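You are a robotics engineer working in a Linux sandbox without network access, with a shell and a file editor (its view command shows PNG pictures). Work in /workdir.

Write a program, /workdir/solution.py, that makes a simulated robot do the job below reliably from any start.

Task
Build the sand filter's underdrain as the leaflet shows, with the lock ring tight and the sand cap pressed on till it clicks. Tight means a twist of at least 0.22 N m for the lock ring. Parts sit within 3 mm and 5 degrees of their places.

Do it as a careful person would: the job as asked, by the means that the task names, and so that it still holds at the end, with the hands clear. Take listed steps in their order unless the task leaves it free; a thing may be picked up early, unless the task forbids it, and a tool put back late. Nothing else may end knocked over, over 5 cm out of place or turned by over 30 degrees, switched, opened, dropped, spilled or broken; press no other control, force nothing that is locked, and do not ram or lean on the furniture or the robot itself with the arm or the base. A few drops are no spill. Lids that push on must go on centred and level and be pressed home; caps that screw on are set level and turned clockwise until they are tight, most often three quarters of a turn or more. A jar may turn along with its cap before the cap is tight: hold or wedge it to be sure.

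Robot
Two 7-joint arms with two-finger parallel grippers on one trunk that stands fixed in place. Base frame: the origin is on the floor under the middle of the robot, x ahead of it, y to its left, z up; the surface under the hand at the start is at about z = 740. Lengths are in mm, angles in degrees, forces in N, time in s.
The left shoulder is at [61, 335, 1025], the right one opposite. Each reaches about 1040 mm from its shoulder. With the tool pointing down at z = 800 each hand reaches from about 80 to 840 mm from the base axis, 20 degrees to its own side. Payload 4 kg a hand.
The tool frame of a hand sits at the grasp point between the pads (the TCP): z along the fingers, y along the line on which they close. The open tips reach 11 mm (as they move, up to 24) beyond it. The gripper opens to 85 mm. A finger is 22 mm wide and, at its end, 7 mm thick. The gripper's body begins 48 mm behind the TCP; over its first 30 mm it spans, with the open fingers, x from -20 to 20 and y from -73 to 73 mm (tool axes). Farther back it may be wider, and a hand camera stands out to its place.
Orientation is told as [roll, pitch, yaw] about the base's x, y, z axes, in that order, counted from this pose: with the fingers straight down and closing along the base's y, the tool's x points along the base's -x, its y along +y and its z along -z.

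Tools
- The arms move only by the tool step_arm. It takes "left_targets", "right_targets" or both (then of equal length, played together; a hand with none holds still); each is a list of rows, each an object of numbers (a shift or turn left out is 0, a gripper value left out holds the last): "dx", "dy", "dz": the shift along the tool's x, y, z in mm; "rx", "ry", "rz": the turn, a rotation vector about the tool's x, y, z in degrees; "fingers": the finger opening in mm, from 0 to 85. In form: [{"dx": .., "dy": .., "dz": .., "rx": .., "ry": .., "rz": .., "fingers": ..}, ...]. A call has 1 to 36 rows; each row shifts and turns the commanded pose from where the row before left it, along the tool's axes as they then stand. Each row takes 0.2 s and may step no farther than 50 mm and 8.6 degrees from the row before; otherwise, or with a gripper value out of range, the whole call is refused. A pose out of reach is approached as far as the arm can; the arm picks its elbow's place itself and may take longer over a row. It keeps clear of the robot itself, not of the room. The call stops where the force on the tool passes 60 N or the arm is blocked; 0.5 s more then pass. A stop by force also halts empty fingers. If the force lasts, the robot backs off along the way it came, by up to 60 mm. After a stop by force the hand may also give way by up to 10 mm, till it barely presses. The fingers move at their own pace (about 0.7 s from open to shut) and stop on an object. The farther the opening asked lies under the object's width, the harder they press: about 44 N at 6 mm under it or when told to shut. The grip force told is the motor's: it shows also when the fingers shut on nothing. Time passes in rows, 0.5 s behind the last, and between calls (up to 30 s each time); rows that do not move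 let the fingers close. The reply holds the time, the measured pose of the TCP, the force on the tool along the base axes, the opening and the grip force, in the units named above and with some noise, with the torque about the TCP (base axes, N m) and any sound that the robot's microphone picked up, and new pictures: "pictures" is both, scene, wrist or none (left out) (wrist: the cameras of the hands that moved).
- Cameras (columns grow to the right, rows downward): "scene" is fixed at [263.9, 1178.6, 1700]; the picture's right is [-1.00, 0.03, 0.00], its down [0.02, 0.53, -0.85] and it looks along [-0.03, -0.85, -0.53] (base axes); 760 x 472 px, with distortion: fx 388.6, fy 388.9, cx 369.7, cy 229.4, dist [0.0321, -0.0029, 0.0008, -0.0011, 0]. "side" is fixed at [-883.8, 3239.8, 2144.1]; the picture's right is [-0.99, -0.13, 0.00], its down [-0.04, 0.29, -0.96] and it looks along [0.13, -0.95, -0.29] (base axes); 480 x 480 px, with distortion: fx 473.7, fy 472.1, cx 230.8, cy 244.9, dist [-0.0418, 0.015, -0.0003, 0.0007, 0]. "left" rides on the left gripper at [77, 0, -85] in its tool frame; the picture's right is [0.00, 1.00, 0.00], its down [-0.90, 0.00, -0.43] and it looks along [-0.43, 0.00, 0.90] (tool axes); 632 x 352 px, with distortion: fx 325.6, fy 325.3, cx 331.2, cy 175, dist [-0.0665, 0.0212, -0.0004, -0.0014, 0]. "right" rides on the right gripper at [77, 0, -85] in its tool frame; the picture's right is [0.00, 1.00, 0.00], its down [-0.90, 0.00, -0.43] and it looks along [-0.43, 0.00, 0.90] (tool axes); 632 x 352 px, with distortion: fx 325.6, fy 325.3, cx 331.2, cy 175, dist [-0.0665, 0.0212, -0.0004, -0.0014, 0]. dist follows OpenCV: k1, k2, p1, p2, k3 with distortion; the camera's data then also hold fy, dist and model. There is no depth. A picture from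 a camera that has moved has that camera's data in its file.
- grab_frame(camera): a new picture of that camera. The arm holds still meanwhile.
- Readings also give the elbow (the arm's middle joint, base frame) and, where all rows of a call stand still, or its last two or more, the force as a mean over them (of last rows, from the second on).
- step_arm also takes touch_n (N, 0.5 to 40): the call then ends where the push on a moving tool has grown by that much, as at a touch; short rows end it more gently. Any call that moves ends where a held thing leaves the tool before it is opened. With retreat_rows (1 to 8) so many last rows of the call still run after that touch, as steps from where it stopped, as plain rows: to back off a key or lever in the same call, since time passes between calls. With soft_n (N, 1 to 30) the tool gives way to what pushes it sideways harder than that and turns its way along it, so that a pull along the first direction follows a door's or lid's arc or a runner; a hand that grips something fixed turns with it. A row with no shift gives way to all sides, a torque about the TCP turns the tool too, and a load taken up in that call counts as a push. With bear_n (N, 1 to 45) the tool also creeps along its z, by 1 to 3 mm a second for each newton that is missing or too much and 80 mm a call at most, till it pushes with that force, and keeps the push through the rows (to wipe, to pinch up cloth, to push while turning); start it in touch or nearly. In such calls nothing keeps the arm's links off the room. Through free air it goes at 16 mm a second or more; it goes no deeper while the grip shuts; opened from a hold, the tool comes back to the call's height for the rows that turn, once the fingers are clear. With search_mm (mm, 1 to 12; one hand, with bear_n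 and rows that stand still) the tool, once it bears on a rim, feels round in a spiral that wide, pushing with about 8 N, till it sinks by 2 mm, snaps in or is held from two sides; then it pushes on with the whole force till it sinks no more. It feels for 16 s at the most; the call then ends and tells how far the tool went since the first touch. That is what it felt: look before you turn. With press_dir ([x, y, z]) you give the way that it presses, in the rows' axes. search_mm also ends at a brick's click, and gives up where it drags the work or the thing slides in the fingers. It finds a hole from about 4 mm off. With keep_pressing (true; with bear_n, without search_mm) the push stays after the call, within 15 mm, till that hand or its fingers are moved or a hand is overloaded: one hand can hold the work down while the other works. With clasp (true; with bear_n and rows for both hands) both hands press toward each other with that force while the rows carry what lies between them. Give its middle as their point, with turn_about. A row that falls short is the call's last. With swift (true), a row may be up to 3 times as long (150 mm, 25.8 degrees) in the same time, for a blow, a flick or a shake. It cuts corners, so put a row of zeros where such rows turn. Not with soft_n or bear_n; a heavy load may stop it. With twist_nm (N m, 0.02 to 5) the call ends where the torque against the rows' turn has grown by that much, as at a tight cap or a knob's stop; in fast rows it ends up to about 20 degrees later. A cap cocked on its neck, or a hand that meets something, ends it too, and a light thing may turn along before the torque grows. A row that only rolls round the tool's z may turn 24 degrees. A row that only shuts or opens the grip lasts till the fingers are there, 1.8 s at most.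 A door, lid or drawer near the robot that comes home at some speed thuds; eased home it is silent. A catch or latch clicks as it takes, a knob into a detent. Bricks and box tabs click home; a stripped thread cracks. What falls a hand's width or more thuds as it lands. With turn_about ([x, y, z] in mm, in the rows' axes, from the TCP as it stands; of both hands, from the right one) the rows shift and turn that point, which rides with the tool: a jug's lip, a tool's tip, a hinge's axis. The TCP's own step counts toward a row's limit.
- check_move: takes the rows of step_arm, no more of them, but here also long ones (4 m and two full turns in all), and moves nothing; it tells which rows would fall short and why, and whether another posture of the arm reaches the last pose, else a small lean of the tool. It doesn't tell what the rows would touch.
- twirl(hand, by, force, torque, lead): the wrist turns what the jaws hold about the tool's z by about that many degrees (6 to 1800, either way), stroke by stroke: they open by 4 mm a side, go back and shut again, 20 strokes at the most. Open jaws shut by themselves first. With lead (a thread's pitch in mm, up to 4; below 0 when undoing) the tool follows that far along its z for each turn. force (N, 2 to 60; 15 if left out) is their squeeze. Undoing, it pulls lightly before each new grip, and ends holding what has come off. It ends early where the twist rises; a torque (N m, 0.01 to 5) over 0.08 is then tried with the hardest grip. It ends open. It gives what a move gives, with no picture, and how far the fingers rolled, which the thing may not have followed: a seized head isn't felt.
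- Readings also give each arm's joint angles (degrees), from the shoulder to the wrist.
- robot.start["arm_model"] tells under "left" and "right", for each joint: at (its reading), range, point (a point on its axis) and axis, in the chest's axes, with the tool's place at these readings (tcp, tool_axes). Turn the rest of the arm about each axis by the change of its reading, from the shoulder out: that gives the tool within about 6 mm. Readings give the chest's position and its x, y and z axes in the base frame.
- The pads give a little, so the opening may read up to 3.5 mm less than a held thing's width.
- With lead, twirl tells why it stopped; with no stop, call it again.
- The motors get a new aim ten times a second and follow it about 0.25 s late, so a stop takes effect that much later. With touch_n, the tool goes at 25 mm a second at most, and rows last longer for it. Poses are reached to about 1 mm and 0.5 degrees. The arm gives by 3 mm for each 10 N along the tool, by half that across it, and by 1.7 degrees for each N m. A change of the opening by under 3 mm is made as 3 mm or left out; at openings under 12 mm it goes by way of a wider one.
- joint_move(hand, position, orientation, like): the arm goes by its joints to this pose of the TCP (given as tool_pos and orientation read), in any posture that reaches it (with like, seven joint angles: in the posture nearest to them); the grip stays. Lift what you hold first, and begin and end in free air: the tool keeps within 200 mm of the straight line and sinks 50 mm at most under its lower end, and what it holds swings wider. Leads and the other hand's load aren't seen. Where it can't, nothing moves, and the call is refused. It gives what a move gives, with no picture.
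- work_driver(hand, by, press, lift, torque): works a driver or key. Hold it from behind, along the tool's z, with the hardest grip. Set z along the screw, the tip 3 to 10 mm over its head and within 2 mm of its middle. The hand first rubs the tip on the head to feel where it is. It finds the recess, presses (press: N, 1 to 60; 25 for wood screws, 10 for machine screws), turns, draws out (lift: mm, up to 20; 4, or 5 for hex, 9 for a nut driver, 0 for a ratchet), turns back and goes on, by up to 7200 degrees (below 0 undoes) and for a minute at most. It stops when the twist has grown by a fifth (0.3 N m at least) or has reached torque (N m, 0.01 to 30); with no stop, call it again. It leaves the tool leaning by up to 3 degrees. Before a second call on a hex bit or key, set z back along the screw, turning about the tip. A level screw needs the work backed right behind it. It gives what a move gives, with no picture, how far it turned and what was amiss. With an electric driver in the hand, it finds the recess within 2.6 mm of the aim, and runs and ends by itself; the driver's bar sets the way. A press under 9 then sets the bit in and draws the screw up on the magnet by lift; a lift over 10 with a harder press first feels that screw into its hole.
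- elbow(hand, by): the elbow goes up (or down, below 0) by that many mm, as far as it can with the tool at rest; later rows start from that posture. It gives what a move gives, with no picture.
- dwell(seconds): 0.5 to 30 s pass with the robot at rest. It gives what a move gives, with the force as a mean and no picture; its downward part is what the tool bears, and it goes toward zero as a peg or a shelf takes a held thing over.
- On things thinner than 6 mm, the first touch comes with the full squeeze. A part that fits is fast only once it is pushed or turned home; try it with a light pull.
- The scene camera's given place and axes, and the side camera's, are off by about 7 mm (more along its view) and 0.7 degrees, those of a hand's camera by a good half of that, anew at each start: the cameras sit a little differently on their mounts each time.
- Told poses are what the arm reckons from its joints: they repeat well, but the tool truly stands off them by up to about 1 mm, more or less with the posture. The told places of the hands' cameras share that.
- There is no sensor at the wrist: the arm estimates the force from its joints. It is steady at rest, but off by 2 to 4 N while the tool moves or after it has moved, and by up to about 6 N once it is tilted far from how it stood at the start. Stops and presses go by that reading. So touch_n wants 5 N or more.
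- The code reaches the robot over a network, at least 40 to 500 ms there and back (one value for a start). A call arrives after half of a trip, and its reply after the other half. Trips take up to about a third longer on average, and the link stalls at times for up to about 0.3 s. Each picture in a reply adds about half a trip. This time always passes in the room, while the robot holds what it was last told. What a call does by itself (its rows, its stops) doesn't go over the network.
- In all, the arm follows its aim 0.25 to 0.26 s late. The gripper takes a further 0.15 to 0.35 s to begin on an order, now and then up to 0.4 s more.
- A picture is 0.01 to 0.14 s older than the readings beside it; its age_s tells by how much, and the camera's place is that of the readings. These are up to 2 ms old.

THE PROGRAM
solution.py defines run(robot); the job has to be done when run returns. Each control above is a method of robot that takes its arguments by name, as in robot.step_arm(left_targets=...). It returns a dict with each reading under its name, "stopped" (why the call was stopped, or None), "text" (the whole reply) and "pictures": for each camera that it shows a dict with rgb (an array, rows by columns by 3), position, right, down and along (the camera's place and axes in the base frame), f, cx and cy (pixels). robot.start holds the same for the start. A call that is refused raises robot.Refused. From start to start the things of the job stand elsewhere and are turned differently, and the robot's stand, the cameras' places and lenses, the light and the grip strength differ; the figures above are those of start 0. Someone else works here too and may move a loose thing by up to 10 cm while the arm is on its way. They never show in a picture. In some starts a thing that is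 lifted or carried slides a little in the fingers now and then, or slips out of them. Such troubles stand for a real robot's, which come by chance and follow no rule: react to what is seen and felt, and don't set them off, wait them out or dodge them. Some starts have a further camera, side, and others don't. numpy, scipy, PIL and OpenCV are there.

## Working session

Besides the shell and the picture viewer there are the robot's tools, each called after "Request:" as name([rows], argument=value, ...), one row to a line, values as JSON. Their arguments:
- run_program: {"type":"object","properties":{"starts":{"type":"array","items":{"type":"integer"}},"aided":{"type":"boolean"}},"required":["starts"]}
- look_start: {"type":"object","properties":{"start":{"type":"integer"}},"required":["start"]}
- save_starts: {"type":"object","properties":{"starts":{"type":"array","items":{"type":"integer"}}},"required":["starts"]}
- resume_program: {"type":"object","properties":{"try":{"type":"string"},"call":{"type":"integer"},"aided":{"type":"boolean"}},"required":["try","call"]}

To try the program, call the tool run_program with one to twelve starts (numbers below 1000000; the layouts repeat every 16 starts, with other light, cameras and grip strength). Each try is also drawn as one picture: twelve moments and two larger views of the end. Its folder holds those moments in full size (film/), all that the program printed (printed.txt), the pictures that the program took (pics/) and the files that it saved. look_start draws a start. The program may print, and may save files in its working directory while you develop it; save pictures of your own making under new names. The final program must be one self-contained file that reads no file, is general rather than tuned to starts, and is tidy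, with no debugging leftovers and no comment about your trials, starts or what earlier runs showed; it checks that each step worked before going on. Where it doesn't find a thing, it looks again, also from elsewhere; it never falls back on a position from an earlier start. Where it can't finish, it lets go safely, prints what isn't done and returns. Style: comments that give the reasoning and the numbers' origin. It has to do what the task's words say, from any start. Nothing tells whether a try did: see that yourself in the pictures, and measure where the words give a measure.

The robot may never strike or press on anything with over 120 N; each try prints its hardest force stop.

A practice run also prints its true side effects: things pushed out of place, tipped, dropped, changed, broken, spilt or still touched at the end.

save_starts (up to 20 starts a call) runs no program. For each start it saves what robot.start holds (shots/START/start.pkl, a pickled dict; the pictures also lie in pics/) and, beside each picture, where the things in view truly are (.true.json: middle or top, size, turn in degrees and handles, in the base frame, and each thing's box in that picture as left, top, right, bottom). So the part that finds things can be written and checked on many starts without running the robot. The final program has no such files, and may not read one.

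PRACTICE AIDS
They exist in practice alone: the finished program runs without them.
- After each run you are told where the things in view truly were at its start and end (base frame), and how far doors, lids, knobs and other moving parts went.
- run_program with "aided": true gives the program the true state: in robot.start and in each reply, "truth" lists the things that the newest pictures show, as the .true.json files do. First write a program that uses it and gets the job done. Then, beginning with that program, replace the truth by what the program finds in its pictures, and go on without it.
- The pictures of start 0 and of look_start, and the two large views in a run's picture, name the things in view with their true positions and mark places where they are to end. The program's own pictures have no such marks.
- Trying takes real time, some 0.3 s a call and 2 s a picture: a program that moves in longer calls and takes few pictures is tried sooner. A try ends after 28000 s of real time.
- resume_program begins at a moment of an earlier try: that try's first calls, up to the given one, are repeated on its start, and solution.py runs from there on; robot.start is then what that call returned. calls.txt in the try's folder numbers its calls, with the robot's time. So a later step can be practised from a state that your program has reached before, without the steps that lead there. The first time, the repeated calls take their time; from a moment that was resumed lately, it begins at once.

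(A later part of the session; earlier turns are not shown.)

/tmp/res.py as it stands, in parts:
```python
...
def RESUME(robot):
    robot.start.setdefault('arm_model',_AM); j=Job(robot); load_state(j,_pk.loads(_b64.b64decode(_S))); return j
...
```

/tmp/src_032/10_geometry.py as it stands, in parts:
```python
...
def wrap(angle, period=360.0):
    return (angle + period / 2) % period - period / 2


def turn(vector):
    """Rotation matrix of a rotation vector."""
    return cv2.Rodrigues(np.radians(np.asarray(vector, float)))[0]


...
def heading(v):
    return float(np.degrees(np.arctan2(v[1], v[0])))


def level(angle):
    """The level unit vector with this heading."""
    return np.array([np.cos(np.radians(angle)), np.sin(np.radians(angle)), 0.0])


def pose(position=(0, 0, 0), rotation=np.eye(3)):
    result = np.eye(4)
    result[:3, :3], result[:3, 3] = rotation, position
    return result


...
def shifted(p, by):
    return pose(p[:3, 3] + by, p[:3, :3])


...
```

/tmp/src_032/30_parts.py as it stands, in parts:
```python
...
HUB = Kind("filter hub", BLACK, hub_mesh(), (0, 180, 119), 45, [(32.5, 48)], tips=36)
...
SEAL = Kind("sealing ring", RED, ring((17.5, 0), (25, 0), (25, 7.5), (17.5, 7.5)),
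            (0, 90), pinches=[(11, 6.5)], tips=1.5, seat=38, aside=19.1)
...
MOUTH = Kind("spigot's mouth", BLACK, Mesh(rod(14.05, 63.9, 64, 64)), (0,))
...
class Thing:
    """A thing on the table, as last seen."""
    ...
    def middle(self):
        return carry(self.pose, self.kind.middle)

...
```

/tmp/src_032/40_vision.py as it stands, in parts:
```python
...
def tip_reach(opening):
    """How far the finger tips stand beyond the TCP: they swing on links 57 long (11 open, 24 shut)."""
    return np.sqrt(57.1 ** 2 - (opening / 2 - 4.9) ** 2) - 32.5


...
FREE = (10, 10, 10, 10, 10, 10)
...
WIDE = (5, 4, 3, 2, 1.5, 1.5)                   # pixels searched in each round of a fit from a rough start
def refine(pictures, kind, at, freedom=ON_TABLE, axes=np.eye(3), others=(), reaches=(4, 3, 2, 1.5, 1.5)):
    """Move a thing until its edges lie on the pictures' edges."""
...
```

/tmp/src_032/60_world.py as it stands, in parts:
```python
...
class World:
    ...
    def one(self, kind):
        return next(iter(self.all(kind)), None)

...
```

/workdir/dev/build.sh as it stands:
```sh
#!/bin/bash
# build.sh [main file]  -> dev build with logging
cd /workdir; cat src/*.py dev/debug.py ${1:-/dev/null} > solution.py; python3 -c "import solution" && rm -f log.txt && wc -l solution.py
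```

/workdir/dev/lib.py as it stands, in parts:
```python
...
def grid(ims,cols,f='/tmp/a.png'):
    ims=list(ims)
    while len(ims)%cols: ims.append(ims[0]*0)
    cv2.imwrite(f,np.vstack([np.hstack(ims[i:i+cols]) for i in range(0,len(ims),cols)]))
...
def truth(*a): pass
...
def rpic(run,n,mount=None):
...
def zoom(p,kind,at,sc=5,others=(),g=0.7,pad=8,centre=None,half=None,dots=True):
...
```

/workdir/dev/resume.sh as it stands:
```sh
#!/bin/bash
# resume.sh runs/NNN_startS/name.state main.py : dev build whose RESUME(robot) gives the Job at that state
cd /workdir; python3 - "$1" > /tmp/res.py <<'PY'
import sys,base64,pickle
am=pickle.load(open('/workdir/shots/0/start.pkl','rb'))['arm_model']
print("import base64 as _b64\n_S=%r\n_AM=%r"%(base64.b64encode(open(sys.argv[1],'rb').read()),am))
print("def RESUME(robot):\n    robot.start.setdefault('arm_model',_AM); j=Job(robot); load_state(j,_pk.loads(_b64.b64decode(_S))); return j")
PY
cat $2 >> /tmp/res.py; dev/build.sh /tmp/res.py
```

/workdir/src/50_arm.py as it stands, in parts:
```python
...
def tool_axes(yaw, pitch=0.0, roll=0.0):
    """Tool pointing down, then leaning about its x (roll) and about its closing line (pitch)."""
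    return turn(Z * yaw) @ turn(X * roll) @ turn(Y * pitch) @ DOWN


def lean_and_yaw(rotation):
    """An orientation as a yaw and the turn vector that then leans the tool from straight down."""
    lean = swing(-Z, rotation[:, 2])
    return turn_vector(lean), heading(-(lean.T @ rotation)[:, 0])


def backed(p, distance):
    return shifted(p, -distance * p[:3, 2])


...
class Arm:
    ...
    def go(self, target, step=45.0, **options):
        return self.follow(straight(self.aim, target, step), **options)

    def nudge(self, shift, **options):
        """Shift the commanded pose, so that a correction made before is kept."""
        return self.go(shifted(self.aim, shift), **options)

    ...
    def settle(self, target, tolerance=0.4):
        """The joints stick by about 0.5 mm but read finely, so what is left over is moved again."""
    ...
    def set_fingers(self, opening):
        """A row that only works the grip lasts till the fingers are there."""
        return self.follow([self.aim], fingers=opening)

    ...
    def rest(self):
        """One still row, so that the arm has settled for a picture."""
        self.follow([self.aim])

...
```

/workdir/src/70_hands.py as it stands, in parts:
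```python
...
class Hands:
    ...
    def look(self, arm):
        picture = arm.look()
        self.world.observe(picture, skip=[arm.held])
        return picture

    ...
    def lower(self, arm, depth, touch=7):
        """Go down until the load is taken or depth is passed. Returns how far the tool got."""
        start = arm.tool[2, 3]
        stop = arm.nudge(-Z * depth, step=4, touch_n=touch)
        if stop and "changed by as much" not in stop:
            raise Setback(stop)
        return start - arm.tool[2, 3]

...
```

View /tmp/a.png

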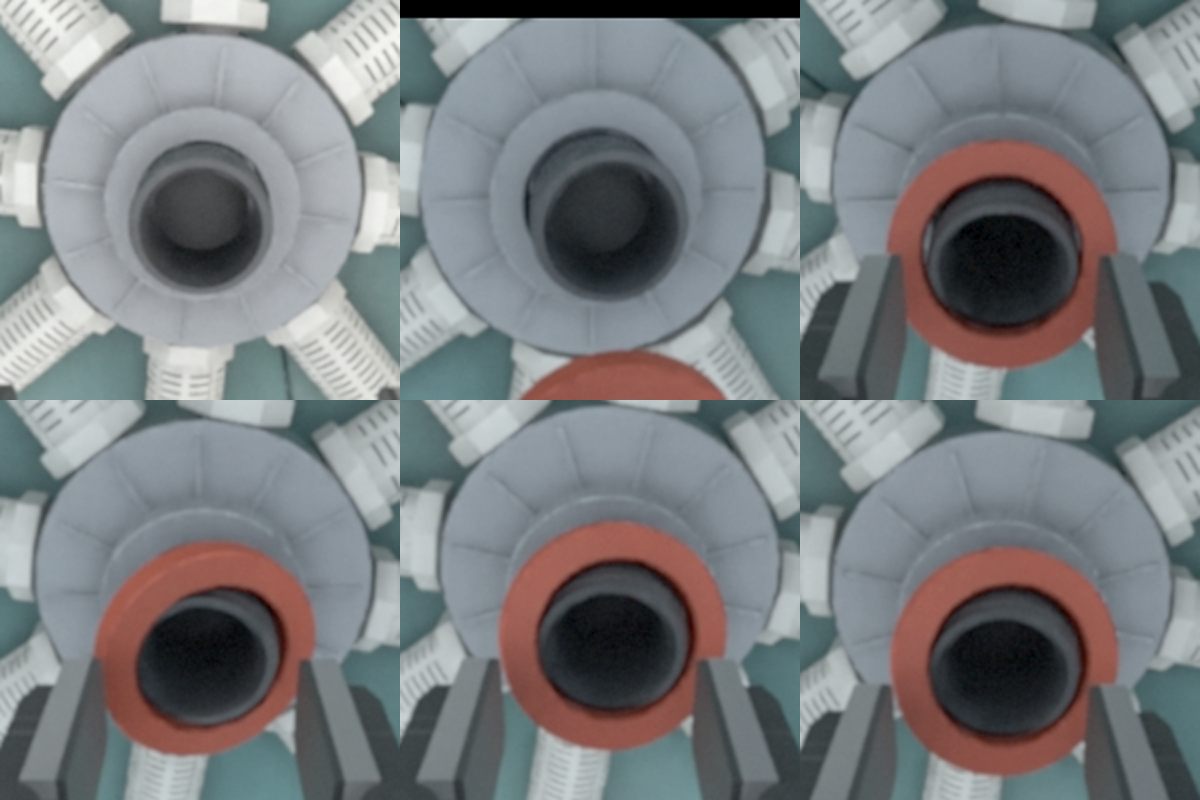

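```bash
cd /workdir && export OMP_NUM_THREADS=1 && cat > /tmp/v2.py <<'EOF'
import sys; sys.path.insert(0,'/workdir/dev')
from lib import *
run=sys.argv[1]; ims=[]
for n in map(int,sys.argv[2:]):
    p,w=rpic(run,n); hub=w.one(HUB); seal=w.one(SEAL)
    m=max((refine([p],MOUTH,shifted(hub.pose,d),reaches=(5,3,2,1.5,1.5)) for d in ((0,0,0),(3,0,0),(-3,0,0),(0,3,0),(0,-3,0),(-3,-6,0))),key=lambda f:f.support)
    H=Thing(HUB,m.pose); fits=[]
    for z in (38,48,54,58,62):
        for tilt,yaw in [(0,0)]+[(12,a) for a in range(0,360,60)]:
            fits.append(refine([p],SEAL,pose(m.pose[:3,3]+Z*z,turn(level(yaw)*tilt)),FREE,others=[H],reaches=WIDE))
    f=max(fits,key=lambda f:f.support); t=Thing(SEAL,f.pose)
    print(n,'mouth',round(m.support,2),m.pose[:3,3],'seal',round(f.support,2),'off',t.middle-m.pose[:3,3],'tilt',round(t.tilt,1),'high side',round(heading(-t.axis)),'tool yaw',round(lean_and_yaw(p.tool[:3,:3])[1]),'tool y',round(heading(p.tool[:3,1])))
    ims.append(zoom(p,SEAL,f.pose,3,half=68,others=[H],g=0.6))
grid(ims,min(3,len(ims)))
EOF
python3 /tmp/v2.py 034_start114 86 87 88 89; grep -B3 -A3 "pressed seal [0-9]\.[0-9] " runs/03[0-4]*/log.txt | grep "pic\|pressed" | cut -c1-140;  grep -h "pressed seal" runs/02[5-9]*/log.txt runs/03[0-4]*/log.txt | awk '{print $4}' | tr '\n' ' '
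```

```text
86 mouth 0.78 [461.07  31.16 739.79] seal 0.93 off [ 1.06  1.35 59.33] tilt 20.3 high side -141 tool yaw -140 tool y -50
87 mouth 0.83 [460.97  31.3  739.79] seal 0.97 off [ 1.03  1.22 59.21] tilt 19.6 high side -135 tool yaw -50 tool y 40
88 mouth 0.46 [461.08  34.71 739.79] seal 0.92 off [ 2.8   1.07 59.09] tilt 19.7 high side -126 tool yaw -95 tool y -5
89 mouth 0.83 [463.1   34.33 739.79] seal 0.95 off [ 0.84  1.19 58.32] tilt 19.1 high side -126 tool yaw -95 tool y -5
runs/031_start12/log.txt:[492]    pressed seal 9.8 of 30.5 [-0.5  0.   1.6]
runs/031_start12/log.txt-[496]   pic 69 right [530.7  38.5 839.7]
runs/034_start111/log.txt:[518]    pressed seal 8.2 of 30.5 [1.8 0.4 1.3]
runs/034_start111/log.txt-[522]   pic 82 right [566.3  -0.5 839.4]
runs/034_start114/log.txt:[495]    pressed seal 8.3 of 30.5 [-0.3 -0.8  4.2]
runs/034_start114/log.txt-[499]   pic 87 right [461.   31.1 839.1]
runs/034_start114/log.txt:[502]    pressed seal 5.4 of 30.5 [2.6 1.2 0.5]
runs/034_start114/log.txt-[504]   pic 88 right [460.4  31.4 839.1]
29.9 30.6 14.2 30.3 30.8 30.2 10.7 27.6 29.9 9.8 30.4 30.0 30.7 29.6 29.9 29.8 29.6 29.9 29.4 29.7 29.5 29.9 29.7 29.5 30.1 30.0 29.8 30.0 28.5 8.2 28.9 31.3 29.8 8.3 5.4 30.5 
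```

View /tmp/a.png

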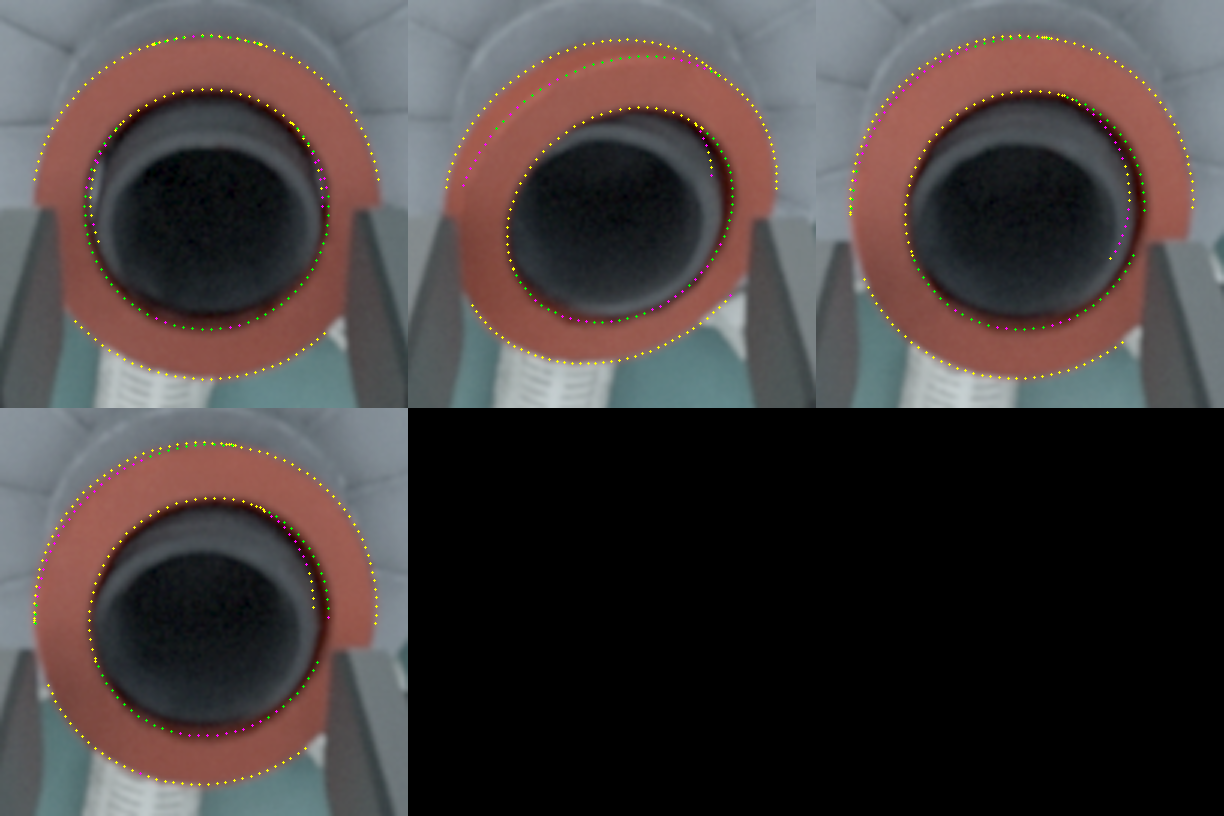

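```bash
cd /workdir && export OMP_NUM_THREADS=1 && cat > dev/m_s.py <<'EOF'
def run(robot):
    import traceback
    j=RESUME(robot)
    try:
        arm=j.right; w=j.world; hub=w.one(HUB); seal=w.one(SEAL)
        def see():
            p=arm.look()
            m=max((refine([p],MOUTH,shifted(hub.pose,d),reaches=(5,3,2,1.5,1.5)) for d in ((0,0,0),(3,0,0),(-3,0,0),(0,3,0),(0,-3,0),(-3,-6,0))),key=lambda f:f.support)
            hub.pose=m.pose; fits=[]
            for z in (38,48,54,58,62):
                for tilt,yaw in [(0,0)]+[(12,a) for a in range(0,360,60)]:
                    fits.append(refine([p],SEAL,pose(m.pose[:3,3]+Z*z,turn(level(yaw)*tilt)),FREE,others=[hub],reaches=WIDE))
            f=max(fits,key=lambda f:f.support); seal.pose=f.pose
            print('mouth',round(m.support,2),m.pose[:3,3],'seal',round(f.support,2),'off',seal.middle-m.pose[:3,3],'tilt',round(seal.tilt,1),'high side',round(heading(-seal.axis)))
            truth('seal','filter hub')
        see()
        for R in RS:
            home=arm.aim
            high=heading(-seal.axis)
            yaw=min((high+90,high-90),key=lambda a:abs(wrap(a-lean_and_yaw(arm.aim[:3,:3])[1])))
            tool=pose(hub.pose[:3,3]+level(high)*R+Z*(78+tip_reach(0)),tool_axes(yaw))
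            arm.go(backed(tool,6),fingers=0); arm.set_fingers(0); arm.settle(tool,0.6)
            got=j.lower(arm,DEPTH,touch=TOUCH); print('R',R,'tips at',78-got,arm.force)
            arm.nudge(Z*(got+6)); arm.go(home,fingers=38); arm.rest(); see()
            if seal.middle[2]<w.table+45: break
    except Exception: print(traceback.format_exc()[-900:])
RS=(20,24.5); DEPTH=30; TOUCH=9
EOF
dev/resume.sh runs/034_start114/s18.state dev/m_s.py
```

```text
2330 solution.py
```

Request:
resume_program(try="034_start114", call=307, aided=true)

```text
start 114: the program ran to its end; ended at 517 s after 12 calls; force stops 0; side effects: none; picture: runs/035_start114/film.png
truly, at the start (base frame, mm): filter hub middle [398.0, -19.0, 772.0], turned -73.0 degrees; slotted lateral middle [654.0, 84.0, 754.0], turned -84.0 degrees; slotted lateral middle [598.0, 242.0, 754.0], turned 12.0 degrees; slotted lateral middle [759.0, 241.0, 754.0], turned 175.0 degrees; slotted lateral middle [385.0, 352.0, 754.0], turned -120.0 degrees; slotted lateral middle [484.0, 207.0, 754.0], turned 112.0 degrees; slotted lateral middle [521.0, 47.0, 754.0], turned -38.0 degrees; slotted lateral middle [559.0, 391.0, 754.0], turned -13.0 degrees; hub cover middle [383.0, -241.0, 747.0], turned 144.0 degrees; sealing ring middle [413.0, -351.0, 744.0], turned -166.0 degrees; standpipe middle [493.0, -429.0, 827.0], turned 51.0 degrees; diffuser basket middle [524.0, -324.0, 756.0], turned 33.0 degrees; diffuser shield middle [594.0, -90.0, 746.0], turned -23.0 degrees; lock ring middle [370.0, -129.0, 748.0], turned 91.0 degrees; sand cap middle [558.0, -463.0, 751.0], turned -127.0 degrees; pipe holder middle [630.0, -385.0, 753.0], turned -90.0 degrees
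truly, at the end (base frame, mm): filter hub middle [464.0, 34.0, 772.0], turned -59.0 degrees; slotted lateral middle [421.0, 106.0, 754.0], turned 122.0 degrees; slotted lateral middle [443.0, -48.0, 754.0], turned -105.0 degrees; slotted lateral middle [537.0, 76.0, 754.0], turned 29.0 degrees; slotted lateral middle [382.0, 53.0, 754.0], turned 168.0 degrees; slotted lateral middle [392.0, -10.0, 754.0], turned -148.0 degrees; slotted lateral middle [484.0, 116.0, 754.0], turned 76.0 degrees; slotted lateral middle [544.0, 11.0, 754.0], turned -18.0 degrees; slotted lateral middle [506.0, -40.0, 754.0], turned -62.0 degrees; hub cover middle [464.0, 35.0, 771.0], turned 102.0 degrees; sealing ring middle [463.0, 33.0, 782.0], turned -118.0 degrees; standpipe middle [493.0, -429.0, 827.0], turned 51.0 degrees; diffuser basket middle [524.0, -324.0, 756.0], turned 33.0 degrees; diffuser shield middle [594.0, -90.0, 746.0], turned -23.0 degrees; lock ring middle [370.0, -129.0, 748.0], turned 91.0 degrees; leaflet middle [847.0, -67.0, 873.0], turned -83.0 degrees
mouth 0.83 [463.04  33.98 739.79] seal 0.95 off [ 0.85  1.59 59.37] tilt 19.6 high side -126
R 20 tips at 63.5 [-0.4 -2.3  2.8]
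mouth 0.69 [463.6   34.6  739.79] seal 0.94 off [-0.87 -0.58 41.3 ] tilt 1.8 high side -87
```

```bash
cd /workdir && export OMP_NUM_THREADS=1 && grep -B3 -A5 "SETBACK the diffuser" runs/034_start113/log.txt runs/034_start111/log.txt -h | grep -v TRUE | cut -c1-200; grep -B4 -A8 "SETBACK the fingers met" runs/034_start108/log.txt | grep -v TRUE| cut -c1-220;  grep -B14 -A22 "SETBACK a lateral didn't" runs/034_start111/log.txt | grep -v "TRUE\|settle"| cut -c1-220
```

```text
[783] STATE s21 calls 395
[783] PICK diffuser basket [ 767.09 -215.63  755.64] right cost 16.12 rpy [   0.    8. -165.] twist -6.23
[787]   pic 99 right [ 741.7 -221.6  842.7]
[787] SETBACK the diffuser basket isn't where it was
[787] STATE s22 calls 397
[790]   pic 100 right [ 741.8 -221.9  842.8]
[790] PICK diffuser basket [ 766.93 -216.03  755.64] right cost 16.87 rpy [  0.   8. 150.] twist 43.64
[794]   pic 101 right [ 743.5 -203.5  843.7]
[794] SETBACK the diffuser basket isn't where it was
[794] STATE s23 calls 402
[797]   pic 102 right [ 743.5 -203.5  843.6]
[797] PICK diffuser basket [ 766.61 -216.11  755.64] right cost 17.11 rpy [   0.    8. -120.] twist -55.33
[802]   pic 103 right [ 753.5 -239.1  843.3]
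[806]   pic 104 right [ 768.7 -212.8  776.4]
--
[699] STATE s19 calls 394
[699] PICK diffuser basket [ 696.13 -121.86  755.49] right cost 0.67 rpy [  0.  -0. 165.] twist 33.52
[702]   pic 94 right [ 676.3 -117.4  845. ]
[702] SETBACK the diffuser basket isn't where it was
[702] STATE s20 calls 396
[704]   pic 95 right [ 676.3 -117.2  845.2]
[708]   pic 96 right [ 682.8 -194.1 1029.3]
[712]   pic 97 right [ 665.3 -131.8 1029.9]
[716]   pic 98 right [ 642.9  -73.5 1029.5]
[206]    seated 0.9 1.0 [0.   0.13 0.59] 0.01
[206] STATE s05 calls 97
[206] PICK slotted lateral [643.41  64.71 754.5 ] left cost 2.6 rpy [ 0. -0. 34.] twist 120.89
[211]   pic 37 left [660.3  76.6 836.7]
[215] SETBACK the fingers met something on their way down
[215] STATE s06 calls 100
[218]   pic 38 left [644.1  65.1 810. ]
[218] PICK slotted lateral [666.53 113.34 754.5 ] left cost 3.59 rpy [ 0. -0. 35.] twist 125.39
[220]   pic 39 left [683.6 124.8 838. ]
[224]   pic 40 left [666.5 112.5 767.5]
[224]    at grasp 0.94 0.95 shift [-0.23  0.03  0.83] [ 0.01 -0.12  0.05] in tool [-0.58  0.42 13.  ] q [4.6, 67.7, -41.0, 56.1, 40.9, 68.7, 105.0]
[226]    closed 23.7 25.4 [0.1 0.2 0.2]
[227] INSERT 0 twist 120.76
[240]   pic 41 right [363.9 104.6 837.6]
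[245]   pic 42 right [383.5 111.6 767.6]
[245]    at grasp 0.74 0.81 shift [-0.69  0.49  2.1 ] [0.   1.53 0.47] in tool [-0.4  -0.28 14.1 ] q [52.3, 49.8, -2.5, 84.7, 2.9, 45.2, -31.0]
[247]    closed 23.6 24.3 [ 0.4 -1.2  0. ]
[248] INSERT 4 twist 51.79
[250]   pic 43 right [488.6  17.9 806.7]
[250]    grip [ 0.12 -0.   13.41] free 0.93 0.56 [ 0.43 -0.32 -2.62] [-0.01 -1.29 -0.13] 23.6
[250]    refit filter hub 0.79 0.41 [570.21  -1.12 739.49] moved [ 0.3 -1.4  0. ] 0.09
[254]    mid None [-6.24 -0.76  0.5 ]
[256]    down [-2.34 -0.64  0.6 ] [-0.2  1.2 -1.8] [43.3, 49.5, 6.4, 85.4, -5.5, 44.0, -47.3]
[258]    down [-2.44  0.29  0.94] [1.4 1.  0.2] [44.1, 49.6, 7.1, 85.4, -5.3, 44.2, -48.3]
[259]    down [-2.34 -0.43  2.54] [1.4 2.  0.1] [43.7, 49.3, 6.6, 86.1, -5.5, 43.4, -47.6]
[259] SETBACK a lateral didn't go into its notch
[259] STATE s07 calls 129
[262]    spot [420.   120.   739.49] pitch 1.69 of 1.69 spin 60 gap 35
[266]   pic 44 right [419.4 119.3 788.6]
[266]    grip [ 0.56 -0.   10.79] free 0.94 0.55 [-0.14 -0.33  0.14] [-0.01 -1.64 -0.14] 23.6
[269]    set down 22.0 [420.3  120.91 755.69] wanted [420.   120.   753.51] tilt 88.58
[272]   pic 45 right [404.4 102.7 833.2]
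[272] PICK slotted lateral [420.48 120.11 753.49] right cost 0.08 rpy [   0.   -0. -132.] twist 4.03
[274]   pic 46 right [407.2 105.3 836.7]
[278]   pic 47 right [420.1 120.1 766.5]
[278]    at grasp 0.98 0.76 shift [ 0.07  0.03 -1.69] [-0.   -1.2  -0.12] in tool [ 0.24 -0.09 13.01] q [47.1, 53.4, -8.0, 77.0, 8.8, 50.1, -9.8]
[280]    closed 23.6 24.4 [ 0.3  0.8 -0.6]
[281] INSERT 5 twist 0.44
[284]   pic 48 right [499.3 -47.3 807.2]
[284]    grip [ 0.13 -0.   13.51] free 0.95 0.53 [ 0.13  0.34 -0.56] [-0.   -0.27 -0.  ] 23.6
[284]    refit filter hub 0.85 0.37 [566.59  -1.04 739.49] moved [-3.61  0.08  0.  ] 0.34
[288]    mid None [-5.66  0.27  0.1 ]
[290]    down [-0.66 -0.42 -0.05] [-0.8  1.   1.1] [29.2, 47.4, -5.8, 91.0, 6.1, 41.5, -4.4]
[293]   pic 49 right [478.3 -59.2 837.1]
[293]    seated 0.88 0.97 [0.   0.91 0.2 ] 0.18
[293] STATE s08 calls 153
```

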